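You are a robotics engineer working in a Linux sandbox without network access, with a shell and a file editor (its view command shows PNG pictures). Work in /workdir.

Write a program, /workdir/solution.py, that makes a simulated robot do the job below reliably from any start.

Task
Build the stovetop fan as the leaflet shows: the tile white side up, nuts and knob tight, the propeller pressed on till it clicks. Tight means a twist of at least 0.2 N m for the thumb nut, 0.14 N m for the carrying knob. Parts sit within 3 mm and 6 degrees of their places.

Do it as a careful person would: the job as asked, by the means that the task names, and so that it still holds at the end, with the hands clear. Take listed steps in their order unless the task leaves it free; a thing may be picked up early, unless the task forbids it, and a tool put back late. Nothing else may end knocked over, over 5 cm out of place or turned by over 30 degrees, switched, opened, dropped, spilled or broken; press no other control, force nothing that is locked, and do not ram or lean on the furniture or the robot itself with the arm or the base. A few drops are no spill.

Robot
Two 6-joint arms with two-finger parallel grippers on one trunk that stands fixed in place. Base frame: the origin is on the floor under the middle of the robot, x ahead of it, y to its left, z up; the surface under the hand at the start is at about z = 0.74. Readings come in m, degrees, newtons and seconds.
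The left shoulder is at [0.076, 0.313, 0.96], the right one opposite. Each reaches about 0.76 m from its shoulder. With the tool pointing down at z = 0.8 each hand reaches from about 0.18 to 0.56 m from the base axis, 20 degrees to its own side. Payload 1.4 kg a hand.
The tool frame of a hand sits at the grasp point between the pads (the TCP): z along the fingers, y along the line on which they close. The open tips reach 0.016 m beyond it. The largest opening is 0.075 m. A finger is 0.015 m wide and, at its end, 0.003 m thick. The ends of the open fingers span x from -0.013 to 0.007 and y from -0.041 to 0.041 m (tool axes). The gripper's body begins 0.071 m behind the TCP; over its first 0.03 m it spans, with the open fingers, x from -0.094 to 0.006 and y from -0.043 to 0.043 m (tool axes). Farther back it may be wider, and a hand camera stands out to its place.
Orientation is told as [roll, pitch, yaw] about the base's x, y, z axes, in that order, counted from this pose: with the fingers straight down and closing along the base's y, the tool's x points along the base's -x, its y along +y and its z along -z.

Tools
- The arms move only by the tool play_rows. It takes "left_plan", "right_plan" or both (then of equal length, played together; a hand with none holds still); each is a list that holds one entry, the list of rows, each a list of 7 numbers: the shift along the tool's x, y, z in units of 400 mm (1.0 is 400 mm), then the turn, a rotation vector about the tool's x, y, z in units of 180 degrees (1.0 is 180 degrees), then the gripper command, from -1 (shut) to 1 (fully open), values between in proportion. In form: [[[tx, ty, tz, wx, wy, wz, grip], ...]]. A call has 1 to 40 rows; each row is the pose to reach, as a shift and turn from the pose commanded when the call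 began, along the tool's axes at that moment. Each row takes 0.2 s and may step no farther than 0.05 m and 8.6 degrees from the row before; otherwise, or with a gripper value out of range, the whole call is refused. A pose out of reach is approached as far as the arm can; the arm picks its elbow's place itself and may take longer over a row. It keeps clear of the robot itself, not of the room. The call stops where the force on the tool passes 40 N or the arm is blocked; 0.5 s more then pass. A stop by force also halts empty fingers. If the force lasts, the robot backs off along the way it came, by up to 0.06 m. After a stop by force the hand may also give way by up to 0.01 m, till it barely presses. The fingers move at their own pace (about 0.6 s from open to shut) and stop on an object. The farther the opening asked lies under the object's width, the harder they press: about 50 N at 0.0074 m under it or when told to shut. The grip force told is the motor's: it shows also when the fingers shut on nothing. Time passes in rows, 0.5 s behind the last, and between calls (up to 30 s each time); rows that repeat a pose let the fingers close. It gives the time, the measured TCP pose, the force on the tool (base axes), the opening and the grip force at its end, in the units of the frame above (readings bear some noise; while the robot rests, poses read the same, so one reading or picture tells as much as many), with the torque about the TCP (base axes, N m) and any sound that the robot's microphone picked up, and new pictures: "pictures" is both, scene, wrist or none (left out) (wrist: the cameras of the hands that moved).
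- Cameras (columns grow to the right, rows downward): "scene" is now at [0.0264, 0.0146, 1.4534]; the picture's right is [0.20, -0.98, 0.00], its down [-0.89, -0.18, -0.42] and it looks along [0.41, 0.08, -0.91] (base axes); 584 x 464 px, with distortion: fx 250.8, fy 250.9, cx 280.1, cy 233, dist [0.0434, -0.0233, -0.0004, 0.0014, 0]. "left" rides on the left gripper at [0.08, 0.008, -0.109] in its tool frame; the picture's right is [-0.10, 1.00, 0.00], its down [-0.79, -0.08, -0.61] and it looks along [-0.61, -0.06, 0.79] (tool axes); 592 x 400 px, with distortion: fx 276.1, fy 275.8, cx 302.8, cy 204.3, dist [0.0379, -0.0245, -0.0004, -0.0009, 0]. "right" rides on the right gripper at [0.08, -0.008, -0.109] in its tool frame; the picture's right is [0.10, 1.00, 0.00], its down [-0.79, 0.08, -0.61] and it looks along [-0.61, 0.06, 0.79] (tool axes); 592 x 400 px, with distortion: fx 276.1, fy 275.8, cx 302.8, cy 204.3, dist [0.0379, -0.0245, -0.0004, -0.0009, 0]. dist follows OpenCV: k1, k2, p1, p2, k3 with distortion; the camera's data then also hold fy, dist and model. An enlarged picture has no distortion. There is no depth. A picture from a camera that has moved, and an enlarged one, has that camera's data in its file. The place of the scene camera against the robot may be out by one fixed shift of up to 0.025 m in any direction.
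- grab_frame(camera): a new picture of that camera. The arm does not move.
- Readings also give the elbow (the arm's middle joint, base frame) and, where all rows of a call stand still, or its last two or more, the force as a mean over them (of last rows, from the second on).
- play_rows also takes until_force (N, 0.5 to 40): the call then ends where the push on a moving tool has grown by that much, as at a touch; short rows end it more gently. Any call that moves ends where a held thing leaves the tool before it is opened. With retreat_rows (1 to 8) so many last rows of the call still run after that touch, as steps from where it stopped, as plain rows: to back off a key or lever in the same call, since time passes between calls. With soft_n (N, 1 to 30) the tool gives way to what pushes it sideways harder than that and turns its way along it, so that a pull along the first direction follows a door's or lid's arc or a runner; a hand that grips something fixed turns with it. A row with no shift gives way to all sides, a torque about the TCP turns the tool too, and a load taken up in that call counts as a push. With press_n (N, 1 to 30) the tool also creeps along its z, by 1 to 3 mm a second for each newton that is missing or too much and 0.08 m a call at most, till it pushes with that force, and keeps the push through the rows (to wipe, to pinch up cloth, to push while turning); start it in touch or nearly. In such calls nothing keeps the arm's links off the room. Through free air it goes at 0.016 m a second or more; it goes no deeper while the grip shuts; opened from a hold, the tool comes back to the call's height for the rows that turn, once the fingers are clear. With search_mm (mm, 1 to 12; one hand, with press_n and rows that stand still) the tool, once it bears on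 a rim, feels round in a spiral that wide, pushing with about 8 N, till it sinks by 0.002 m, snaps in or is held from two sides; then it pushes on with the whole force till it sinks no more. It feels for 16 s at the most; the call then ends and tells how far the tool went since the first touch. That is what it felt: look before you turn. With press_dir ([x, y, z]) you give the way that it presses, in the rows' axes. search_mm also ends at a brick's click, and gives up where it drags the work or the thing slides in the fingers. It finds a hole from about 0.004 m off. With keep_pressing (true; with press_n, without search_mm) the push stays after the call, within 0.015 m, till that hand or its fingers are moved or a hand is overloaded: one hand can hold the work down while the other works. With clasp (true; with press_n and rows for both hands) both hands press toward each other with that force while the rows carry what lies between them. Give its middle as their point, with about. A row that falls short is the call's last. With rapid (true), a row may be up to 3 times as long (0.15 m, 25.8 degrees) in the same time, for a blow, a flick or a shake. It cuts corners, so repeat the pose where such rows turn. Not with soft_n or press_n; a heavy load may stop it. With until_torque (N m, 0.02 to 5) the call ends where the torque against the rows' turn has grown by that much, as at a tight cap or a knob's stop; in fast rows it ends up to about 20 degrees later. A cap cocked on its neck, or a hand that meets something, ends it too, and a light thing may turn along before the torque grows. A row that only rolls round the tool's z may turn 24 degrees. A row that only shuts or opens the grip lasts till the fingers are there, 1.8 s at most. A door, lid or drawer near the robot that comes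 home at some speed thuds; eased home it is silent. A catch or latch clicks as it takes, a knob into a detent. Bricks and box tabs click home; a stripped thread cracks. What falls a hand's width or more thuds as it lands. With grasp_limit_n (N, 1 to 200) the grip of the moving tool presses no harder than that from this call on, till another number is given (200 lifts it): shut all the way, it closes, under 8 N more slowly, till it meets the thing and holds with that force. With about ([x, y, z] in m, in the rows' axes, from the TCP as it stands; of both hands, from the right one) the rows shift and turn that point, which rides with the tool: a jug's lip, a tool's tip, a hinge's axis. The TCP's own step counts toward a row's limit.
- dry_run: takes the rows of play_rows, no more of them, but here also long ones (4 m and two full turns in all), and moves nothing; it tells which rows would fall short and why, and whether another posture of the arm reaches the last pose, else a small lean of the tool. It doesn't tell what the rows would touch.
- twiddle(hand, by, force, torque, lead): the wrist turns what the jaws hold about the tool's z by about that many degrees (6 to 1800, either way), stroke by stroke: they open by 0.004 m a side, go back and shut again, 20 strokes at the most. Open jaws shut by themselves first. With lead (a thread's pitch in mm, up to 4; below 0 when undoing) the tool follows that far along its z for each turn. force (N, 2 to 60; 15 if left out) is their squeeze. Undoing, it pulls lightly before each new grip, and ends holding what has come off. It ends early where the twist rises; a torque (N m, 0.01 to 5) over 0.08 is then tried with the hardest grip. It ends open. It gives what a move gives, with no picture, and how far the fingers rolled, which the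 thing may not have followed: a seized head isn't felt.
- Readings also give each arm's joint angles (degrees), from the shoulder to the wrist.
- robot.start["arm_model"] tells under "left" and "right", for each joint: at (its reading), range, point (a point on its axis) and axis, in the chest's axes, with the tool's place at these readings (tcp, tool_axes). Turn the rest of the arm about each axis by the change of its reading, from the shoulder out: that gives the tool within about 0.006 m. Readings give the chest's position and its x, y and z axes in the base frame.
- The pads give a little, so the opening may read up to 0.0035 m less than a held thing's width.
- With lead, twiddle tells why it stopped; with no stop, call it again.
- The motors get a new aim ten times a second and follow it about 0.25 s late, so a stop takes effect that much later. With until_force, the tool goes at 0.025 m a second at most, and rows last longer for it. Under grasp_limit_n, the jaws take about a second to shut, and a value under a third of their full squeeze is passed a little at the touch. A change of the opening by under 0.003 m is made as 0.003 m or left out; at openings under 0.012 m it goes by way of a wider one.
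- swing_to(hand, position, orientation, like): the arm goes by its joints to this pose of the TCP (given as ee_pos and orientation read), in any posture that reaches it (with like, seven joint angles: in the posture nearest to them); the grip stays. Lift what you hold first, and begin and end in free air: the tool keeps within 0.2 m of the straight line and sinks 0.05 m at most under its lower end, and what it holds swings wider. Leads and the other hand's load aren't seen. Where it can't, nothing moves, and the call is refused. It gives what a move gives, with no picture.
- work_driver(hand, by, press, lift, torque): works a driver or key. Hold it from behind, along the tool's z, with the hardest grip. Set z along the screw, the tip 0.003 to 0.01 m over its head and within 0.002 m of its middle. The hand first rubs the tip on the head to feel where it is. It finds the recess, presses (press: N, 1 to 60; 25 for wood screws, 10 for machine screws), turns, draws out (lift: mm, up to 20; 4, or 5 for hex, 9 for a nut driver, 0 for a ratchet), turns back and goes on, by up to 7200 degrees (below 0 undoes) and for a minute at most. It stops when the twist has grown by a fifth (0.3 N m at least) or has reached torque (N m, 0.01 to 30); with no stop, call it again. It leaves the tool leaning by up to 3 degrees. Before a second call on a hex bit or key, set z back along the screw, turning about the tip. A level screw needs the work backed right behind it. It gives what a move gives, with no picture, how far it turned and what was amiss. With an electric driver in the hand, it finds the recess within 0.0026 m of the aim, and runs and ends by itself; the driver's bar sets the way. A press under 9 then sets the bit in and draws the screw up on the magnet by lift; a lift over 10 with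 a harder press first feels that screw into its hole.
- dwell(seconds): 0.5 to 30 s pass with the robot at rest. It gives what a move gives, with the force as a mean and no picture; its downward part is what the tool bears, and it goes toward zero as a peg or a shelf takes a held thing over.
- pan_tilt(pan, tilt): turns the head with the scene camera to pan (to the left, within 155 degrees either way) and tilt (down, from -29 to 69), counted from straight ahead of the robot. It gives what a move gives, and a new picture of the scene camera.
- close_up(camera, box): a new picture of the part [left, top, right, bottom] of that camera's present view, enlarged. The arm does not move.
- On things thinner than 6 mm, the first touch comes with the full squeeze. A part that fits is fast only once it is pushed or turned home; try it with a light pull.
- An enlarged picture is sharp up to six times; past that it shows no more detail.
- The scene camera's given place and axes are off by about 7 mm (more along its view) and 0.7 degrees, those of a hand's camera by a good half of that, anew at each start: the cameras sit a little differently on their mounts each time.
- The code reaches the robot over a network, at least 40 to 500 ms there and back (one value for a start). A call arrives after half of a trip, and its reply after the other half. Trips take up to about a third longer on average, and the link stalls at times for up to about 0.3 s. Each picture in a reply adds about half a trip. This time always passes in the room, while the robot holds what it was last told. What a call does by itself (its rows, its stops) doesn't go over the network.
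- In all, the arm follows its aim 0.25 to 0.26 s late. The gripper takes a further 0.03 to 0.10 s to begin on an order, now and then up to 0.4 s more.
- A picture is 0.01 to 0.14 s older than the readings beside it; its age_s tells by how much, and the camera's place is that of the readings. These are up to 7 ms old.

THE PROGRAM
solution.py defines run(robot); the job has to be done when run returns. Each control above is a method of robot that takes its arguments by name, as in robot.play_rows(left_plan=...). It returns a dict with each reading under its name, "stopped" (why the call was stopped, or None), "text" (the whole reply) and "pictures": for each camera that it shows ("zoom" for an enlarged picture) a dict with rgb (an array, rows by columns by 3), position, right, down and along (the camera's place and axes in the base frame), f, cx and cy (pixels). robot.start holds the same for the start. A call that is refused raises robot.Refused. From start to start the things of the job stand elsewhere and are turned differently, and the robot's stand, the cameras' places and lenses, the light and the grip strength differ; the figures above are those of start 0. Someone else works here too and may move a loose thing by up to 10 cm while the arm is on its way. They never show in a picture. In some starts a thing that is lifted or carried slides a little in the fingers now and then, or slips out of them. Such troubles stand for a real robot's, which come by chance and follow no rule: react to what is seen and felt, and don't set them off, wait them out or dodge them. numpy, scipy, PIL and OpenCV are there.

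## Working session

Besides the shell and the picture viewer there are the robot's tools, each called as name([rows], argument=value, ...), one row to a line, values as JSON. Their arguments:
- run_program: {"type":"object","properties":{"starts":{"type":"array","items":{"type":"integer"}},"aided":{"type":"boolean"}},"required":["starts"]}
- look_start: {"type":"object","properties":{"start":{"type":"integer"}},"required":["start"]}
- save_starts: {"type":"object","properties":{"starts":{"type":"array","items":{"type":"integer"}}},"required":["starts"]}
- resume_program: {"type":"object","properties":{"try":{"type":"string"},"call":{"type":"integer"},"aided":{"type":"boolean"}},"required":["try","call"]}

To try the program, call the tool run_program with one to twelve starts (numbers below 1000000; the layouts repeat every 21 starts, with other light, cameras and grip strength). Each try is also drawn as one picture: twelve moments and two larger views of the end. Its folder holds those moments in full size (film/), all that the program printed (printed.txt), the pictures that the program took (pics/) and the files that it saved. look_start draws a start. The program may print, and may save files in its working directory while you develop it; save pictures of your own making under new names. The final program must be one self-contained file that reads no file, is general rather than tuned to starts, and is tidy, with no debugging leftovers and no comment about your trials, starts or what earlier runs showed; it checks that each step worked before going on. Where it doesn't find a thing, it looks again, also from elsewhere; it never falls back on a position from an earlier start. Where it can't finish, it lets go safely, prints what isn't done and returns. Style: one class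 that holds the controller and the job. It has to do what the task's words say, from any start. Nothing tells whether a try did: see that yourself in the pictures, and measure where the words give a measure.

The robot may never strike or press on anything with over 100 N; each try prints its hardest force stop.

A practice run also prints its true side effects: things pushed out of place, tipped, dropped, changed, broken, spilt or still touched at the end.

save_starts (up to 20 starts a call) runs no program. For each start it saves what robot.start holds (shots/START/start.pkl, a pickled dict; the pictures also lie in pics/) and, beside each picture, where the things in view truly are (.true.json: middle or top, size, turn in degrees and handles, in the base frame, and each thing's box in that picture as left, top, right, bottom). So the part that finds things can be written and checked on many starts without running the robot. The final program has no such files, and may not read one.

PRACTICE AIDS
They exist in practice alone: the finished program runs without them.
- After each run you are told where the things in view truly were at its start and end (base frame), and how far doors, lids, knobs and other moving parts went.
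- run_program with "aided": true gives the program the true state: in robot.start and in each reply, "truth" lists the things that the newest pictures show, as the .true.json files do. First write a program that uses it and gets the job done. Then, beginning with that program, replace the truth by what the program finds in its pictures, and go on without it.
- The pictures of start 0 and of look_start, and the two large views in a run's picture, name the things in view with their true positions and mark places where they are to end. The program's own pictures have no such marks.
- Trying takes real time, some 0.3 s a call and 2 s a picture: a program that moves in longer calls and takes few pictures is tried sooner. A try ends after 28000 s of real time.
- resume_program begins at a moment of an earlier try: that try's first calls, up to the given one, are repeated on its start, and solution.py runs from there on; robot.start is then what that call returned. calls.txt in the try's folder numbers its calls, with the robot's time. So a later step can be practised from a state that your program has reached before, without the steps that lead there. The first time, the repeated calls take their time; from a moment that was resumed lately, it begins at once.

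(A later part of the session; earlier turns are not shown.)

```bash
cd /workdir; cat src/n_fitting.py; cat devlib.py; cat dev_a.py
```

```text
    # ------------------------------------------------------------ fitting parts to the fan

    def look_at_fan(self, arm, point, reach=4, margin=36):
        """Finds the fan with the hand's camera, most exactly round this point of it."""
        fan = self.foot
        pictures = [self.zoom(arm.side, apply(fan.pose, fan.shape["point"]), reach + 3),
                    self.zoom(arm.side, apply(fan.pose, [point]), margin)]
        stiffness, blockers = leeway([20, 20, 5, 1, 1, 5]), self.blockers([fan])
        pose, quality = fit_pose(fan.shape, fan.pose, pictures, stiffness, blockers, min(reach, 4), upright(fan.pose))
        if quality < SEEN or reach > 4:
            guesses = [upright(fan.pose) @ turn(Z, yaw) for yaw in range(-9, 10, 3)]
            pose, quality = search_pose(fan.shape, guesses, pictures, stiffness, blockers, 20)
        if quality < SEEN:
            raise Setback("the fan does not show")
        fan.pose = pose
        return pictures[1]

    def watch(self, arm, seat, reach=4):
        """Looks at the fan and at the held part. Gives the part's pose as seen from its seat."""
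        part = arm.load
        point = apply(inv(self.foot.pose) @ self.tool(arm) @ part.in_hand, part.kind.middle * [1, 1, 0])
        if self.viewers:
            self.inspect(arm)
            self.watch_across(arm, point, reach)
        else:
            self.inspect(arm, self.look_at_fan(arm, point, reach))
        if angle_between((part.hold @ part.in_hand)[:3, 2], Z) > 14:
            raise Setback(f"the {part.name} has turned between the fingers")
        return inv(self.foot.pose @ seat) @ self.tool(arm) @ part.in_hand

    def post(self, viewer, point, swings, tilts, nearest):
        """Sets a hand's camera where it sees the fan round this point from the side."""
        for swing, tilt in itertools.product(swings, tilts):
            tool = self.viewpoint(viewer, apply(self.foot.pose, point), swing, tilt, nearest)
            if tool is not None:
                self.visit(viewer, tool)
                return self.enlist(viewer, point)
        raise Setback(f"the {viewer.side} camera finds no place to watch from")

    def enlist(self, viewer, point):
        """Has that camera watch from now on; each has a pose of its own for the fan."""
        believed = self.foot.pose
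        self.look_at_fan(viewer, point, 15)
        viewer.fan, self.foot.pose = self.foot.pose, believed
        self.viewers.append(viewer)

    def watch_across(self, arm, point, reach):
        """The held part hides the fan from its own hand, so other cameras look at both."""
        fan, part = self.foot, arm.load
        held, believed, pictures = self.tool(arm) @ part.in_hand, fan.pose, []
        for viewer in self.viewers:
            fan.pose = viewer.fan
            picture = self.look_at_fan(viewer, point, 2, 85 if part is self.block else 55)
            viewer.fan, fan.pose = fan.pose, believed
            pictures.append(dict(picture, pose=believed @ inv(viewer.fan) @ picture["pose"]))
        known = (pictures, leeway([8, 8, 8, 2, 2, 2]), self.blockers([part]))
        pose, quality = fit_pose(part.shape, held, *known)
        if quality < SEEN + .1 or reach > 4:
            pose, quality = search_pose(part.shape, [held], *known, 15)
        if quality < SEEN:
            raise Setback(f"the {part.name} does not show at the fan")
        fan.pose = held @ inv(pose) @ believed

    def hand_for(self, arm, seat):
        """The tool's pose that has the held part at this place on the fan; a round part keeps its turn."""
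        part, goal = arm.load, self.foot.pose @ seat
        yaw = heading((inv(goal) @ self.tool(arm) @ part.in_hand)[:3, 0])
        return goal @ turn(Z, yaw - wrap(yaw, part.kind.period or 1e-3)) @ inv(part.in_hand)

    def stroke(self, arm):
        """How the held part's underside moves for a degree of the shoulder, which alone lowers it most surely."""
        point = arm.load.in_hand[:3, 3]
        return self.tool(arm)[:3, :3] @ jacobian(arm.side, arm.q + arm.offsets, point)[:3, 1]

    def line_up(self, arm, entry, exact):
        """Brings the held part just over the entry, so that a stroke of the shoulder takes it in."""
        for attempt in range(16):
            self.watch(arm, entry)
            slope = self.stroke(arm) / self.stroke(arm)[2]
            goal, point = shift(*slope * 4) @ self.hand_for(arm, entry), arm.load.in_hand[:3, 3]
            weights = np.diag([1, 1, .2, .5, .5, arm.load.kind.size / 100 if arm.load.kind.period else .05])
            weights[:2, 2] = -slope[:2]
            now = self.tool(arm) @ shift(*point)
            error = weights @ np.kron(np.eye(2), now[:3, :3]) @ to_twist(inv(now) @ goal @ shift(*point))
            if np.hypot(*error[:2]) < exact * (1 + attempt / 10) and np.abs(error[2:]).max() < .55 + attempt / 30:
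                return
            self.nudge(arm, goal, point, weights)
        raise Setback(f"the {arm.load.name} does not come to rest over its place")

    def sink(self, arm, entry, depth):
        """Lowers the held part by the shoulder, aiming a little beyond that depth. Gives where it got to."""
        height = (inv(self.foot.pose @ entry) @ self.tool(arm) @ arm.load.in_hand)[2, 3]
        self.follow(arm, [arm.q + np.eye(6)[1] * (height + depth + 4) / -self.stroke(arm)[2]], .1, False)
        return self.watch(arm, entry)[:3, 3]

    def descend(self, arm, entry, depth, exact):
        """Lines the held part up over the entry and lowers it. Gives where it got to."""
        self.slide(arm, shift(z=8) @ self.hand_for(arm, entry))
        self.line_up(arm, entry, exact)
        return self.sink(arm, entry, depth)

    def enter(self, arm, seat, rise, depth, exact):
        """Lowers the held part till it is that deep in what guides it to its seat. Each try goes to the
        likeliest spot that has not been touched yet; the camera is least sure along its view."""
        along = unit((inv(self.foot.pose @ seat) @ self.camera(arm.side)["pose"])[:3, 2] * [1, 1, 0])
        spots = np.array([(x, y, 0) for x, y in itertools.product(np.arange(-15, 16) / 5, repeat=2)])
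        odds = np.exp(-.5 * ((spots @ along / .9) ** 2 + (spots @ np.cross(Z, along) / .35) ** 2))
        for _ in range(12):
            aim = spots[np.argmax(odds)]
            reached = aim + self.descend(arm, seat @ shift(*aim + rise * Z), depth, exact)
            if reached[2] < -.6 * depth:
                return
            odds *= 1 - .9 * np.exp(-.5 * np.sum((spots - reached)[:, :2] ** 2, 1) / .45 ** 2)
        raise Setback(f"the {arm.load.name} does not go in")

    def lean_in(self, part, seat, rise, tilts, angle, level, nook=None):
        """For a seat that fits too closely for a straight drop: the part goes in cocked by the angle, with
        its near edge or corner first. That is drawn into the nook there, aiming at this level over the
        seat, and the part drops flat when it is let go."""
        arm, half = self.bring(part, seat, rise, tilts), part.kind.width / 2
        nook = np.sign(apply(inv(self.foot.pose), shoulder(arm.side))) * [1, 1, 0] if nook is None else nook

        def cocked(off, up):
            return seat @ shift(*nook * (half - off) + Z * up) @ turn(unit(np.cross(Z, nook)), angle) @ shift(*-nook * half)

        self.watch(arm, seat, 15)
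        self.descend(arm, cocked(2.5, rise), rise, .9)
        for pull in (4, 5, 7, 9, 11, 13):
            before = self.watch(arm, seat)[:3, 3] * nook
            self.slide(arm, self.hand_for(arm, cocked(-pull, level)), .15, False)
            after = self.watch(arm, seat)[:3, 3] * nook
            if after[:2].min() > -.5 and np.max(after - before) < .5:
                break
        self.release(arm, part.kind.width + 10)
        self.withdraw(arm)
        return arm

    def slot_in(self, part, seat, rise, tilts):
        """For a pocket on a wall: the part slides down that wall under a light push, lower edge first."""
        arm, entry = self.bring(part, seat, rise, tilts), seat @ shift(z=rise) @ turn(X, 4)
        back = unit(apply(inv(self.foot.pose @ seat), shoulder(arm.side)) * [1, 1, 0])
        self.watch(arm, seat, 15)
        for _ in range(8):
            self.slide(arm, self.hand_for(arm, shift(*2.5 * back + 9 * Z) @ entry))
            self.line_up(arm, shift(*1.5 * back + 3 * Z) @ entry, 1.2)
            goal, point = self.tool(arm), part.in_hand[:3, 3]
            self.bear(arm, 2.3 * self.foot.pose[:3, 1], point)
            for _ in range(6):
                self.nudge(arm, goal, point, np.diag([1, 1, .3, 1, 1, 1]), False)
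                aside = self.watch(arm, entry)[0, 3]
                goal = shift(*-aside * self.foot.pose[:3, 0]) @ self.tool(arm)
                if abs(aside) < .3:
                    break
            depth = -self.sink(arm, entry, 6)[2]
            self.ease(arm)
            if depth > 4:
                return self.settle(arm, seat, 2)
        raise Setback(f"the {part.name} does not go in")

    def settle(self, arm, seat, slack):
        """Lowers the held part in its guide till it is within the slack of its seat, and lets it go."""
        for _ in range(4):
            if self.watch(arm, seat)[2, 3] < slack:
                break
            self.slide(arm, shift(z=-2) @ self.hand_for(arm, seat), .15, False)
        self.release(arm, arm.load.kind.width + 10)
        self.withdraw(arm)
        return arm

    def is_in_view(self, part, seat, eye):
        """Whether the fan leaves most of a part at this place in sight."""
        points = apply(seat, part.shape["point"][::4])
        return hidden(points, apply(inv(self.foot.pose), eye), self.foot.shape["solids"], -.5).mean() < .3

    def bring(self, part, seat, rise, tilts, sides=SIDES):
        """Fetches the part and holds it over its seat, in a way that has room there and lets the camera see it."""
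        entry = seat @ shift(z=rise + 4)
        ways = [way for way in self.ways(part, tilts, sides) if self.is_in_view(
            part, entry, (self.foot.pose @ entry @ grasp(part.kind, way) @ self.arms[way.side].mount)[:3, 3])]
        wanted = {way._replace(azimuth=(way.azimuth - yaw) % 360): yaw
                  for way in self.usable(part, self.foot.pose @ seat, ways, 6, opening=part.kind.width + 8)[::-1]
                  for yaw in range(0, 360, part.kind.period or part.kind.azimuths.step)}
        way = self.fetch(part, list(wanted))
        arm = part.hand
        self.travel(arm, self.foot.pose @ seat @ shift(z=rise + 25) @ turn(Z, wanted[way]) @ inv(part.in_hand))
        return arm

    def insert(self, part, seat, rise, tilts, sides=SIDES, slack=1):
        """Lowers the part over its studs and lets it go on its seat."""
        arm = self.bring(part, seat, rise, tilts, sides)
        if part is self.block:
            self.post(self.other(arm), apply(seat, [0, 0, rise + 14]), (0, -20, 20), (30, 20, 10), 230)
        self.watch(arm, seat, 15)
        self.enter(arm, seat, rise, min(rise, 5), .35)
        self.settle(arm, seat, slack)
        if self.viewers:
            self.park(arm)
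            arm = self.viewers.pop()
            self.foot.pose = arm.fan
        return arm

    def measure(self, arm, part, seat):
        """The pose of a part on the fan as seen from its seat, or None if it is not there. It is looked
        at from two sides; an arm, if given, is at one of them already."""
        fan, point, views = self.foot, apply(seat, part.kind.middle), []
        stands = itertools.product((arm or self.front, self.other(arm or self.front)), (0, -50, 50), (30, 10))
        for viewer, swing, tilt in [(arm, None, None)] * (arm is not None) + list(stands):
            tool = self.tool(arm) if swing is None else self.viewpoint(viewer, apply(fan.pose, point), swing, tilt, 170)
            if tool is None or not self.is_in_view(part, seat, (tool @ viewer.mount)[:3, 3]):
                continue
            eye = apply(inv(fan.pose) @ tool, viewer.mount[:3, 3])
            if any(angle_between(eye - point, view["pose"][:3, 3] - point) < 35 for view in views):
                continue
            if swing is not None:
                if viewer is not arm:
                    self.park(self.other(viewer))
                self.visit(viewer, tool)
            picture = self.look_at_fan(viewer, point, 4 if swing is None else 15, part.kind.size / 2 + 16)
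            views.append(dict(picture, pose=inv(fan.pose) @ picture["pose"]))
            if len(views) == 2:
                break
        known = (views, leeway([3, 3, 3, 3, 3, 3]), fan.shape["solids"])
        pose, quality = fit_pose(part.shape, seat, *known)
        if views and quality < SEEN + .15:
            guesses = [seat @ turn(Z, yaw) for yaw in range(0, part.kind.period % 360 or 1, 6)]
            pose, quality = max((pose, quality), search_pose(part.shape, guesses, *known, 8), key=lambda fit: fit[1])
        return inv(seat) @ pose if quality > SEEN + .05 else None

    def confirm(self, arm, part, seat):
        """Checks that the part sits in its place; gives that place, with the turn that the part has in it."""
        yaw = heading((inv(self.foot.pose @ seat) @ part.pose)[:3, 0])
        seat = seat @ turn(Z, yaw - wrap(yaw, part.kind.period if part.kind.keyed else 1e-3))
        error = self.measure(arm, part, seat)
        if error is None or not is_seated(part.kind, error):
            raise Setback(f"the {part.name} does not sit in its place")
        return seat @ standing(*to_twist(error)[[0, 1, 5]] / 2, 0)
import pickle,os
np.set_printoptions(precision=2,suppress=True,linewidth=200)
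def truth_pose(t):
    n=t['name'].split()[-1]; c=np.array(t['centre'])*1000
    return standing(c[0],c[1],t['yaw'])@shift(*{'foot':(0,18.5,0),'block':(0,3.5,0),'motor':(0,21.5,0)}.get(n,(0,0,0)))
def small(p): return {k:(np.clip(np.rint(v),0,255).astype(np.uint8) if k=='image' else v) for k,v in p.items() if isinstance(k,str)}
def draw(pic,shape,pose,blockers=(),g=.7,a=None):
    if a is None: a=cv2.LUT(cv2.cvtColor(cv2.convertScaleAbs(pic['image']),cv2.COLOR_RGB2BGR),(255*(np.arange(256)/255.)**g).astype(np.uint8))
    e=visible_edges(shape,pose,pic,blockers)
    if len(e['index']):
      e['spread']=np.hypot(.6,.15*e['scale']);e['offset'],e['merit']=edge_candidates(pic,e,4);gap,tr=match_edges(e,e['pixel'],e['spread'])
      for u,t in zip(e['pixel'],tr): cv2.circle(a,tuple(np.rint(u*16).astype(int)),12,(0,255,0) if t>.4 else (0,0,255),-1,cv2.LINE_AA,4)
    return a
class Spy:
    """wraps the robot: counts calls, logs"""
    def __init__(s,robot,n=0): s._r=robot;s.n=n;s.start=robot.start;s.Refused=robot.Refused;s.t=0;s.truth=None;s.log=open('log.txt','w',buffering=1)
    def __getattr__(s,name):
        f=getattr(s._r,name)
        def g(**k):
            s.n+=1;r=f(**k);s.t=r.get('time',s.t);s.last=r
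            if r.get('truth'): s.truth=r['truth']
            odd=[x for x in r if not x.startswith(('taken','left_','right_','chest','head','time','stopped','text','pictures','truth')) and 'times; it has' not in x and 'joints allow' not in x]
            if odd: L('ODD',name,{x:r[x] for x in odd})
            if r.get('stopped') or name in('twiddle',) or 'press_n' in k: L(name,{a:b for a,b in k.items() if 'plan' not in a},'->',' | '.join(l for l in r['text'].split('\n') if not l.startswith(('left_','right_','chest','head','time','left joints','right joints')))[:600])
            return r
        return g
SPY=None
def L(*a):
    print(f'[{SPY.n} {SPY.t:.0f}s]',*a,file=SPY.log)
_search,_fit=search_pose,fit_pose
def named(shape): return next((n+'-'*i for n in LYING for i,k in enumerate(LYING[n]) if k.shape is shape),'fan' if len(shape['point'])>300 else 'fing')
DEPTH=[0];FITS=[]
def record(shape,pictures,blockers,pose,q,guess):
    d=to_twist(inv(guess)@pose);L(f'  fit {named(shape)} q={q:.2f} at',pose[:3,3],f'yaw {heading(pose[:3,0]):.1f} tilt {angle_between(pose[:3,2],Z):.1f} d',d)
    os.makedirs('fits',exist_ok=True)
    for i,p in enumerate(pictures): cv2.imwrite(f'fits/{SPY.n:04d}_{named(shape)}{i}.jpg',draw(p,shape,pose,blockers),[1,88])
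    if q<.5 and len(FITS)<150: FITS.append(dict(n=SPY.n,name=named(shape),shape=shape,pose=pose,q=q,blockers=blockers,guess=guess,pics=[dict(small(p),image=cv2.imencode('.jpg',small(p)['image'],[1,97])[1]) for p in pictures]))
def search_pose(shape,guesses,pictures,stiffness,blockers=(),*a,**k):
    DEPTH[0]+=1;pose,q=_search(shape,guesses,pictures,stiffness,blockers,*a,**k);DEPTH[0]-=1
    record(shape,pictures,blockers,pose,q,guesses[len(guesses)//2]);return pose,q
def fit_pose(shape,pose0,pictures,stiffness,blockers=(),*a,**k):
    pose,q=_fit(shape,pose0,pictures,stiffness,blockers,*a,**k)
    if not DEPTH[0]: record(shape,pictures,blockers,pose,q,pose0)
    return pose,q
_follow=FanBuilder.follow;MV=[]
def follow(s,arm,path,*a,**k):
    q0=arm.q;s0=arm.sag;r=_follow(s,arm,path,*a,**k);e=arm.q-path[-1];MV.append((SPY.n,arm.side,q0,[q0,*path][-2],path[-1],arm.q,s0,arm.strain,arm.load.name if arm.load else '',a,k))
    L(f'    mv {arm.side[0]} {arm.load.name if arm.load else ""} d',np.round(path[-1]-q0,1),'err',e,'mm',np.round((forward(arm.side,arm.q)-forward(arm.side,path[-1]))[:3,3],1),'F',arm.force,'sag',np.round(arm.sag,1));return r
FanBuilder.follow=follow
_watch=FanBuilder.watch
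def watch(s,arm,seat,*a,**k):
    r=_watch(s,arm,seat,*a,**k);L('WATCH',arm.load.name,r[:3,3],'tilt',np.round(np.degrees(r[:2,2]),1),f'yaw {heading(r[:3,0]):.1f} q {arm.load.clarity:.2f} fan',np.round(s.foot.pose[:3,3],1),np.round(np.degrees(s.foot.pose[2,:2]),1));return r
FanBuilder.watch=watch
def part(b,name): return next(p for p in b.parts if p.name==name)
def begin(robot,ck=None):
    global SPY
    SPY=Spy(robot)
    if ck is None: return FanBuilder(SPY)
    b=FanBuilder.__new__(FanBuilder);d=pickle.load(open('/workdir/runs/'+ck,'rb'));SPY.n=d.pop('_n');b.__dict__.update(d);b.robot=SPY
    for p in b.parts:
        p.kind=LYING[p.name][getattr(p,"lie",0)]
        if hasattr(p,'way'): p.way=Way(*p.way)
        if p is not b.foot or len(b.parts)==11: p.shape=p.kind.shape
    if not hasattr(b,'seats'): b.seats={'block':shift(-.8,0,84),'motor':shift(-.4,-25.5,123.6)}
    if not hasattr(b,'block'): b.block=SimpleNamespace(name='block',kind=KINDS['block'],shape=KINDS['block'].shape,pose=None,hand=None,fitted=True)
    b.setbacks=0;b.handled=None
    if not hasattr(b,"fallen"): b.fallen=set()
    if not hasattr(b,'viewers'): b.viewers=[];b.head=SimpleNamespace(side='scene')
    b.block.kind=KINDS['block']
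    if hasattr(b.block,'way'): b.block.way=Way(*b.block.way)
    for a in b.arms.values():
        if not hasattr(a,'looks'): a.looks=1
        if not hasattr(a,'strain'): a.strain=np.zeros(6)
    return b
def save(b,name):
    d={k:v for k,v in b.__dict__.items() if k!='robot'};d['_n']=SPY.n;d['cameras']={n:{k:v for k,v in c.items() if k in('pose','f','centre','size','hands')} for n,c in b.cameras.items()}
    for p in b.parts: p.lie=next((i for i,k in enumerate(LYING[p.name]) if k is p.kind),0)
    W=[(p,p.way) for p in b.parts+[b.block] if hasattr(p,'way')]
    for p,w in W: p.way=tuple(w)
    pickle.dump(d,open(f'{name}.pkl','wb'))
    for p,w in W: p.way=w
    L('checkpoint',name)
def guarded(f):
    def run(robot):
        import traceback
        try: f(robot)
        except Exception as e: L(traceback.format_exc());print('EXC',repr(e)[:200])
        pickle.dump(FITS,open('fits.pkl','wb'));pickle.dump(KD,open('kd.pkl','wb'));pickle.dump(MV,open('mv.pkl','wb'))
    return run
def stereo(b,arms,t,guess,tag=''):
    pics=[];keep=b.foot.pose
    for a in arms:
        b.foot.pose=keep
        p=b.look_at_fan(a,guess[:3,3],15 if not hasattr(a,'seen') else 4);a.seen=1
        pics.append(dict(p,pose=keep@inv(b.foot.pose)@p['pose']))
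    b.foot.pose=keep
    P,q=fit_pose(t.shape,keep@guess,pics,leeway([5,5,5,5,5,5]),b.blockers([t]),3)
    R=inv(keep)@P;L('STEREO',tag,R[:3,3],'tilt',np.round(np.degrees(R[:2,2]),1),f'yaw {heading(R[:3,0]):.1f} q {q:.2f}');return R
def snap(b,o,pt,r=22):
    pic=b.zoom(o.side,apply(b.foot.pose,[pt]),r);cv2.imwrite(f'side{SPY.n:04d}.png',(255*(pic['image'][::-1,::-1,::-1].clip(0,255)/255)**.7).astype(np.uint8))
_send=FanBuilder.send;KD=[]
def send(s,arm,aims,*a,**k):
    r=_send(s,arm,aims,*a,**k);KD.append((SPY.n,arm.side,arm.aim,arm.q,arm.force,arm.torque,arm.load.name if arm.load else '',SPY.last.get(arm.side+'_grasp_force'),arm.width));return r
FanBuilder.send=send
_measure=FanBuilder.measure
def measure(s,arm,p,seat):
    r=_measure(s,arm,p,seat);L('MEASURE',p.name,None if r is None else to_twist(r));return r
FanBuilder.measure=measure
_pick=FanBuilder.pick
def pick(s,p,way):
    L('PICK',p.name,tuple(way),p.pose[:2,3]);return _pick(s,p,way)
FanBuilder.pick=pick
def trace(name):
    f=getattr(FanBuilder,name)
    def g(s,*a,**k):
        L(name.upper(),*[x.name for x in a if hasattr(x,'kind')]);return f(s,*a,**k)
    setattr(FanBuilder,name,g)
for n in('tip_over','examine','make_reachable','draw_nearer','search','review','brace'): trace(n)
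_squeeze=FanBuilder.squeeze
def squeeze(s,st,force):
    r=_squeeze(s,st,force);L('SQUEEZE',force,r.get('heard'),s.front.force,s.rear.force,np.round(apply(inv(s.tool(s.rear)),s.tool(s.front)[:3,3]),1));return r
FanBuilder.squeeze=squeeze
def print(*a,**k):
    import builtins
    if SPY and str(a[0]).startswith('setback'): L(*a)
    else: builtins.print(*a,**k)

_twist=FanBuilder.twist;TW=[]
def twist(s,arm):
    r=_twist(s,arm);TW.append(r);return r
FanBuilder.twist=twist
def logged(name):
    f=getattr(FanBuilder,name)
    def g(s,arm,p,sw,*a):
        TW.clear();r=f(s,arm,p,sw,*a);L(name.upper(),arm.side,len(sw),a,round(p.twist,2),'T',np.array(TW),'fan',s.foot.pose[:2,3],f'{heading(s.foot.pose[:3,0]):.1f} hand',to_twist(inv(s.foot.pose@sw[-1])@s.tool(arm))[[0,1,2,5]]);return r
    setattr(FanBuilder,name,g)
logged('run_down');logged('tighten')

def tru(b,tag=''):
    if not b.robot.start.get('truth'): return
    b.call('grab_frame',camera='scene')
    foot=next((t for t in SPY.truth if t['name'].endswith('foot')),None)
    if foot is None: return
    F=truth_pose(foot);o=[]
    for t in SPY.truth:
        c=apply(inv(F),np.array(t['centre'])*1000)
        if np.linalg.norm(c[:2])<100 and t is not foot: o.append(f"{t['name'].split()[-1][:5]} {c[0]:.0f},{c[1]:.0f},{c[2]:.0f} y{wrap(t['yaw']-foot['yaw']):.0f} t{t['tilt']}")
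    L('TRUE',tag,foot['centre'],foot['yaw'],' | '.join(o))
def whole(b,first=0,last=99):
    import time
    steps=list(b.steps().items())
    for k,(name,step) in enumerate(steps):
        if not first<=k<=last: continue
        L('STEP',k,name,f'cpu {time.process_time():.0f}')
        ok=b.attempt(step)
        tru(b,name)
        if k==0 and ok: L('offsets',[a.offsets for a in b.arms.values()],[p.name for p in b.parts if p.pose is None])
        if not ok: print('FAILED',name);L('FAILED',name);break
        save(b,f's{k}')
    else: print('DONE');L('DONE',f'cpu {time.process_time():.0f}')
    if last==99: b.attempt(b.clear_away);tru(b,'end')
def knock(b,p,target):
    """dev only: tips an upright or lying part so that it lies as target"""
    import copy
    cur=p.kind
    # rotate cur's frame about Z so that a forward quarter turn gives target (up to yaw)
    for yaw in range(0,360,90):
        R=turn(Y,90)@turn(Z,yaw)@cur.rest@inv(target.rest)
        if R[2,2]>.97: break
    else: raise Exception('no quarter turn')
    k=tipped(KINDS[p.name],turn(Z,yaw)@cur.rest,target,cur.period if cur.period<360 else 360)
    if cur.onto is None: k.floor=cur.floor
    b.lay(p,k,p.pose@cur.rest@inv(k.rest));b.tip_over(p)
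@guarded
def run(robot):
    whole(begin(robot))
```

```bash
cd /workdir; cat tmp/first.py; cat src/a_geometry.py | sed -n 1,82p; cat mock.py
```

```text
import pickle,glob,sys,time
exec(open('built.py').read())
np.set_printoptions(precision=1,suppress=True,linewidth=200)
F=[f for f in pickle.load(open('runs/072_start20/fits.pkl','rb')) if f['name']=='foot']
S=pickle.load(open('runs/072_start20/s0.pkl','rb')) if 0 else None
free=leeway([50,50,50,5,5,10])
def pics(f): return [dict(p,image=cv2.imdecode(p['image'],1).astype(np.float32)) for p in f['pics']]
st=pickle.load(open('shots/20/start.pkl','rb'))
for f in F[:8]:
    P=pics(f);g=f['guess'];side='left' if f['n']==33 else 'right'
    mount=inv(read_pose(st,side))@camera_pose(st['pictures'][side]);q=inverse(side,P[0]['pose']@inv(mount))
    t=time.time()
    G=[forward(side,q)@inv(forward(side,q+[0,0,0,*d]))@g for d in itertools.product((-4,0,4),(-4,0,4),(-8,-4,0,4,8))]
    p3,q3=search_pose(f['shape'],G,P,free,f['blockers'],20,8)
    t1=time.time()-t
    p4,q4=search_pose(f['shape'],[p3@turn(Z,y) for y in (-3,0,3)],P,free,f['blockers'],8,5)
    print(f['n'],f'{q3:.2f} {q4:.2f}',to_twist(inv(g)@p3),to_twist(inv(g)@p4),f'{t1:.1f}s')
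"""Builds the stovetop fan. Lengths are in mm, angles in degrees, poses are 4 x 4 matrices."""
import functools
import itertools
from collections import namedtuple
from types import SimpleNamespace

import cv2
import numpy as np
from scipy.optimize import least_squares
from scipy.spatial import ConvexHull
from scipy.spatial.distance import cdist
from scipy.spatial.transform import Rotation

TABLE = 740.0
X, Y, Z = np.eye(3)


# ---------------------------------------------------------------- poses

def shift(x=0.0, y=0.0, z=0.0):
    pose = np.eye(4)
    pose[:3, 3] = x, y, z
    return pose


def turn(axis, degrees):
    return from_twist(np.r_[0, 0, 0, np.asarray(axis, float) * degrees])


def from_twist(twist):
    """The pose that a shift and a rotation vector stand for."""
    pose = shift(*twist[:3])
    pose[:3, :3] = cv2.Rodrigues(np.radians(twist[3:]))[0]
    return pose


def to_twist(pose):
    return np.r_[pose[:3, 3], Rotation.from_matrix(pose[:3, :3]).as_rotvec(degrees=True)]


def inv(pose):
    return np.linalg.inv(pose)


def apply(pose, points):
    return np.asarray(points, float) @ pose[:3, :3].T + pose[:3, 3]


def unit(vectors):
    vectors = np.asarray(vectors, float)
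    return vectors / (np.linalg.norm(vectors, axis=-1, keepdims=True) + 1e-12)


def wrap(degrees, period=360.0):
    return (degrees + period / 2) % period - period / 2


def heading(vector):
    return float(np.degrees(np.arctan2(vector[1], vector[0])))


def angle_between(a, b):
    return float(np.degrees(np.arccos(np.clip(unit(a) @ unit(b), -1, 1))))


def align(a, b):
    """The smallest rotation that takes direction a to direction b."""
    return turn(unit(np.cross(a, b)), angle_between(a, b))


def standing(x, y, yaw, z=TABLE):
    return shift(x, y, z) @ turn(Z, yaw)


def upright(pose, z=None):
    """The pose without its tilt."""
    return standing(*pose[:2, 3], heading(pose[:3, 0]), pose[2, 3] if z is None else z)


def blend(a, b, share):
    """The pose that lies the given share of the way from a to b."""
    return a @ from_twist(to_twist(inv(a) @ b) * share)
"""kinematic mock of the whole job: perfect vision, no friction; reports setbacks, hops, clipping, clearances"""
import json,glob,sys,time,traceback
exec(open('built.py').read())
np.set_printoptions(precision=1,suppress=True,linewidth=200)
def truth_pose(t):
    n=t['name'].split()[-1]; c=np.array(t['centre'])*1000
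    return standing(c[0],c[1],t['yaw'])@shift(*{'foot':(0,18.5,0),'block':(0,3.5,0),'motor':(0,21.5,0)}.get(n,(0,0,0)))
def things(s): return json.load(open(glob.glob(f'shots/{s}/pics/*scene*.true.json')[0]))['things']
def play(q): return np.zeros(6)
def fit_pose(shape,pose,*a,**k): return pose,.9
def search_pose(shape,guesses,*a,**k): return guesses[len(guesses)//2],.9
def pocket_evidence(shape,pose,*a): return 5*(np.allclose(pose,B.block.pose))
import pickle
class Rob:
    class Refused(Exception): pass
class Mock(FanBuilder):
    def __init__(s,start,seed=0):
        global B;B=s
        r=Rob();r.start=pickle.load(open(f'shots/{start}/start.pkl','rb'));super().__init__(r)
        s.hist=[];s.rowsn=0;s.R=np.random.default_rng(start*100+seed);s.minroom=(99,);s.mingap=(999,);s.clip=(0,);s.name=''
        T=things(start);s.true={}
        for name in KINDS:
            for p,t in zip([p for p in s.parts if p.name==name],[t for t in T if t['name'].split()[-1]==name]): p.true=truth_pose(t)
        s.leaf=next((t for t in T if 'leaflet' in t['name']),None)
    def call(s,*a,**k): return {'stopped':None,'heard':'snap'}
    def get_ready(s):
        for side,a in s.arms.items():
            a.offsets=s.R.normal(0,1,6)*[.6,.4,.6,1.8,1.3,3.5];a.q=a.aim=s.joints(a,shift(200,300*SIDES[side],950)@pointing(0,10))
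        c=s.cameras['scene'];c['pose']=shift(26,0,1460)@turn(Y,55+90)@turn(Z,-90)
        s.clutter=[]
        if s.leaf is not None:
            t=s.leaf;P=standing(t['centre'][0]*1000,t['centre'][1]*1000,t['yaw']);h=np.array(t['size'][:2])*500
            s.clutter=moved(solid(rectangle(-h[0],h[0],-h[1],h[1]),0,300),P)['solids']
        s.survey();s.calibrate()
    def survey(s,*a):
        for a in s.arms.values(): s.park(a)
        for p in s.parts:
            if p.pose is None: p.pose=shift(*s.R.normal(0,[6,4,0]))@p.true;p.rough=True
    def adjust(s): pass
    def draw_nearer(s,p,*a): s.hist+=[p.name[:3]+':DRAG','>'];super().draw_nearer(p,*a)
    def zoom(s,name,*a): return s.camera(name)
    def sight(s,p,name,*a,**k):
        if getattr(p,'rough',0) and name!='scene': p.pose=p.true if p.kind.period else shift(*(p.true-p.pose)[:3,3])@p.pose;p.rough=False
        return True
    def send(s,arm,aims,openings=None,**o):
        s.rowsn+=len(aims)+3
        arm.aim=aims[-1];arm.q=aims[-1]-s.allowance(arm,aims[-1]-s.allowance(arm,aims[-1]-s.allowance(arm,aims[-1])))
        if openings:
            arm.opening=openings[-1];arm.width=openings[-1] or getattr(s,'want',20)
        o=s.other(arm);ob=arm_balls(o.side,o.q+o.offsets,BODY)
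        for q in aims[::3]: s.mingap=min(s.mingap,(round(gap(arm_balls(arm.side,q+arm.offsets,BODY),ob)),s.name))
    def follow(s,arm,path,*a,**k):
        e=max(np.linalg.norm((forward(arm.side,within_limits(q))-forward(arm.side,q))[:3,3]) for q in path)
        s.clip=max(s.clip,(round(e),s.name,sys._getframe(2).f_code.co_name));super().follow(arm,path,*a,**k);arm.sag=np.zeros(6)
    def slide(s,arm,goal,*a,**k):
        super().slide(arm,goal,*a,**k);e=np.linalg.norm((s.tool(arm)-goal)[:3,3]);s.clip=max(s.clip,(round(e),s.name,sys._getframe(1).f_code.co_name))
    def pick(s,part,way):
        s.want=part.kind.width;s.hist.append(f'{part.name[:3]}:{way.side[0]}{way.azimuth:.0f}/{way.tilt}');super().pick(part,way)
    def brace(s,*a): s.want=49.8;super().brace(*a)
    def put(s,part,pose): s.hist.append(f'>({pose[0,3]:.0f},{pose[1,3]:.0f})');super().put(part,pose)
    def twist(s,arm): return .5*(sys._getframe(1).f_code.co_name=="tighten")
    def squeeze(s,*a): return {'stopped':None,'heard':'snap'}
    def lean_in(s,part,seat,*a):
        r=super().lean_in(part,seat,*a);return r
def job(st,seed=0,first=0,last=99):
    b=Mock(st,seed);t=time.time();out=[]
    for k,(name,step) in enumerate(b.steps().items()):
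        if k>last: break
        b.name=name.split()[-1]+str(k)
        try: step()
        except Setback as e:
            b.hist.append(f'!!{b.name}: {e} @'+'/'.join(f.name for f in traceback.extract_tb(e.__traceback__)[-4:-1]));break
    else:
        try: b.clear_away()
        except Setback as e: b.hist.append(f'!!end: {e}')
    print(st,getattr(b,'front',b.head).side[0],f'cpu{time.time()-t:.0f} gap{b.mingap} clip{b.clip}',*[h for i,h in enumerate(b.hist) if VERB or h[0] in '>!' or b.hist[(i+1)%len(b.hist)][0]=='>'],flush=True);return b
VERB=0
if __name__=='__main__':
    from multiprocessing import Pool
    def f(a): job(*a)
    with Pool(2) as p: p.map(f,[(int(s),0) for s in (sys.argv[1:] or range(21))],1)
```

```bash
cd /workdir; grep -n "def search_pose" -A42 src/d_vision.py; grep -n "def fit_pose" -A30 src/d_vision.py; cat src/e_arms.py | sed -n 1,76p
```

```text
173:def search_pose(shape, guesses, pictures, stiffness, blockers=(), reach=10.0, tries=4, level=None):
174-    """Finds the shape near one of the guessed poses: gives its pose and the share of edges found.
175-    With a level, the shape is expected at that height."""
176-    starts = [start for guess in guesses for start in slide_scores(shape, guess, pictures[0], blockers, reach)]
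177-    starts.sort(key=lambda start: -start[0])
178-    fits = []
179-    for _, pose in starts[:tries]:
180-        if level is not None:
181-            ray = pose[:3, 3] - pictures[0]["pose"][:3, 3]
182-            pose = shift(*ray * (level - pose[2, 3]) / min(ray[2], -1)) @ pose
183-        fits.append(fit_pose(shape, pose, pictures, stiffness, blockers))
184-    return max(fits, key=lambda fit: fit[1], default=(guesses[0], 0.0))
185-
186-
187-# ---------------------------------------------------------------- the table seen from above
188-
189-MAP_CORNER = np.array([880, 640])
190-MAP_POINTS = np.dstack([*(MAP_CORNER[:, None, None] - np.mgrid[:680, :1280]), np.full((680, 1280), TABLE + 10)])
191-
192-
193-def table_map(pictures):
194-    """The pictures as one map, a pixel a millimetre, of red over green, green over blue and
195-    brightness, each counted from the table's colour."""
196-    colours = np.zeros(MAP_POINTS.shape, np.float32)
197-    for picture in pictures:
198-        pixels = project(picture, MAP_POINTS)[0].astype(np.float32)
199-        inside = np.all((pixels > 1) & (pixels < picture["size"] - 2), 2)
200-        colours[inside] = cv2.remap(picture["image"], pixels, None, cv2.INTER_LINEAR)[inside]
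201-    logs = np.log(colours + 10)
202-    logs -= np.median(logs[200:, 200:-200][colours[200:, 200:-200].any(2)], 0)
203-    return np.dstack([logs[..., 0] - logs[..., 1], logs[..., 1] - logs[..., 2], logs[..., 1]])
204-
205-
206-def largest_patch(mask):
207-    """The convex outline, in pixels, of a mask's largest patch."""
208-    outlines = cv2.findContours(mask.astype(np.uint8), cv2.RETR_EXTERNAL, cv2.CHAIN_APPROX_SIMPLE)[0]
209-    return cv2.convexHull(max(outlines, key=cv2.contourArea))[:, 0] if outlines else np.zeros((1, 2), np.int32)
210-
211-
212-def colour_spots(chart, allowed, colour, spread, size, count):
213-    """The points of the map round which a patch of that size best shows the colour."""
214-    likeness = np.exp(-.5 * np.sum(((chart - colour) / spread) ** 2, 2)) * allowed * (chart[..., 0] > .12)
215-    score = cv2.GaussianBlur(likeness.astype(np.float32), (0, 0), size / 3)
113:def fit_pose(shape, pose, pictures, stiffness, blockers=(), reach=3.0, expected=None):
114-    """Draws the shape's edges onto those in the pictures. Gives the pose and the share of edges found."""
115-    expected = pose if expected is None else expected
116-    quality = 0.0
117-    for spread in (reach / 2, reach / 4, reach / 8, 0, 0):
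118-        seen = []
119-        for picture in pictures:
120-            edges = visible_edges(shape, pose, picture, blockers)
121-            if len(edges["index"]) >= 6:
122-                edges["spread"] = np.hypot(.6, max(spread, .15) * edges["scale"])
123-                edges["offset"], edges["merit"] = edge_candidates(picture, edges, 2 + 2.2 * edges["spread"].max())
124-                seen.append((picture, edges))
125-        if not seen:
126-            return pose, 0.0
127-        for _ in range(4):
128-            matrix, vector = stiffness.copy(), stiffness @ to_twist(inv(pose) @ expected)
129-            found = total = 0.0
130-            for picture, edges in seen:
131-                gap, trust = match_edges(edges, project(picture, apply(pose, edges["point"]))[0], edges["spread"])
132-                jacobian = edge_jacobian(picture, pose, edges)
133-                weight = .4 * trust * edges["weight"] / edges["spread"] ** 2
134-                matrix += jacobian.T @ (jacobian * weight[:, None])
135-                vector += jacobian.T @ (gap * weight)
136-                found += trust @ edges["weight"]
137-                total += edges["weight"].sum()
138-            pose = pose @ from_twist(np.linalg.solve(matrix, vector))
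139-            quality = found / (total + 3)
140-    return pose, quality
141-
142-
143-def slide_scores(shape, pose, picture, blockers, reach):
# ---------------------------------------------------------------- the arms

SIDES = {"left": 1, "right": -1}
LOWEST = np.array([-145, -85, 5, -84, 6, -112])
HIGHEST = np.array([170, 115, 170, 84, 174, 112])
SCATTER = np.array([.09, .3, .13, .13, .09, .1])    # how far from the intended angle each joint stops
STIFFNESS = np.radians([80, 80, 80, 10, 10, 10])    # N m for each degree that a joint is short of its command
DOWN = turn(Y, 180)
OPEN = 75.0


def shoulder(side):
    return np.array([60, 300 * SIDES[side], 960.0])


def links(side, q):
    """The poses of upper arm, forearm, wrist, hand and tool at these joint angles."""
    sign = SIDES[side]
    upper = shift(*shoulder(side)) @ turn(Z, -sign * q[0]) @ shift(20) @ turn(Y, q[1])
    fore = upper @ shift(z=264) @ turn(Y, q[2] - 90)
    wrist = fore @ shift(245, 0, 60) @ turn(Y, q[3])
    hand = wrist @ shift(74) @ turn(Z, sign * (q[4] - 90))
    return upper, fore, wrist, hand, hand @ turn(X, -sign * q[5]) @ turn(Y, 90) @ shift(44, 0, 166.3)


def forward(side, q):
    return links(side, q)[-1]


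def inverse(side, tool):
    """The joint angles for a pose of the tool; a pose too far away gives a straight elbow."""
    sign = SIDES[side]
    hand = apply(tool, [-44, 0, -166.3]) - shoulder(side)
    axes = turn(Z, -heading(hand)) @ tool
    pitch = heading([axes[0, 2], -axes[2, 2]])
    swing = np.degrees(np.arcsin(np.clip(axes[1, 2], -1, 1)))
    roll = heading((turn(Z, -swing) @ turn(Y, -pitch) @ axes)[1:3, 1])
    out = np.hypot(*hand[:2]) - 20 - 74 * np.cos(np.radians(pitch))
    up = hand[2] + 74 * np.sin(np.radians(pitch))
    upper, fore = 264, np.hypot(245, 60)
    bend = np.arccos(np.clip((out ** 2 + up ** 2 - upper ** 2 - fore ** 2) / (2 * upper * fore), -1, 1))
    lean = heading([up, out]) - heading([upper + fore * np.cos(bend), fore * np.sin(bend)])
    elbow = np.degrees(bend) + heading([245, 60])
    return np.array([-sign * heading(hand), lean, elbow, pitch - lean - elbow + 90, 90 + sign * swing, -sign * roll])


def joint_margin(q):
    """How many degrees the joints are from their limits; for the elbow, 2 mm of reach count as a degree."""
    reach = 258 * (np.cos(np.radians(5.1)) - np.cos(np.radians(q[2] - 13.8) / 2))
    return min(np.min(q - LOWEST), np.min(HIGHEST - q), q[2] - 24, reach)


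def play(q):
    """How far each joint trails its command, by friction; the wrist's grows with the weight on it."""
    return np.array([.43, 1.45, .9, .72 + .65 * abs(np.sin(np.radians(q[1:4].sum()))), .78, .82])


def within_limits(q):
    return np.clip(q, np.maximum(LOWEST, [-180, -180, 18, -180, 0, -180]), HIGHEST)


def pointing(azimuth, tilt, lean=0.0):
    """A tool that points down, tilted toward the azimuth, with its camera on the other side."""
    return turn(Z, azimuth) @ turn(Y, -tilt) @ turn(X, lean) @ DOWN


def read_pose(reply, side):
    pose = shift(*np.asarray(reply[side + "_ee_pos"]) * 1000)
    pose[:3, :3] = Rotation.from_euler("xyz", reply[side + "_orientation"], degrees=True).as_matrix()
    return pose @ DOWN


def jacobian(side, q, point):
    """How a point of the tool shifts and turns along the tool's axes for a degree of each joint."""
    back = inv(forward(side, q) @ shift(*point))
    return np.array([to_twist(back @ forward(side, q + step / 10) @ shift(*point)) * 10 for step in np.eye(6)]).T
```

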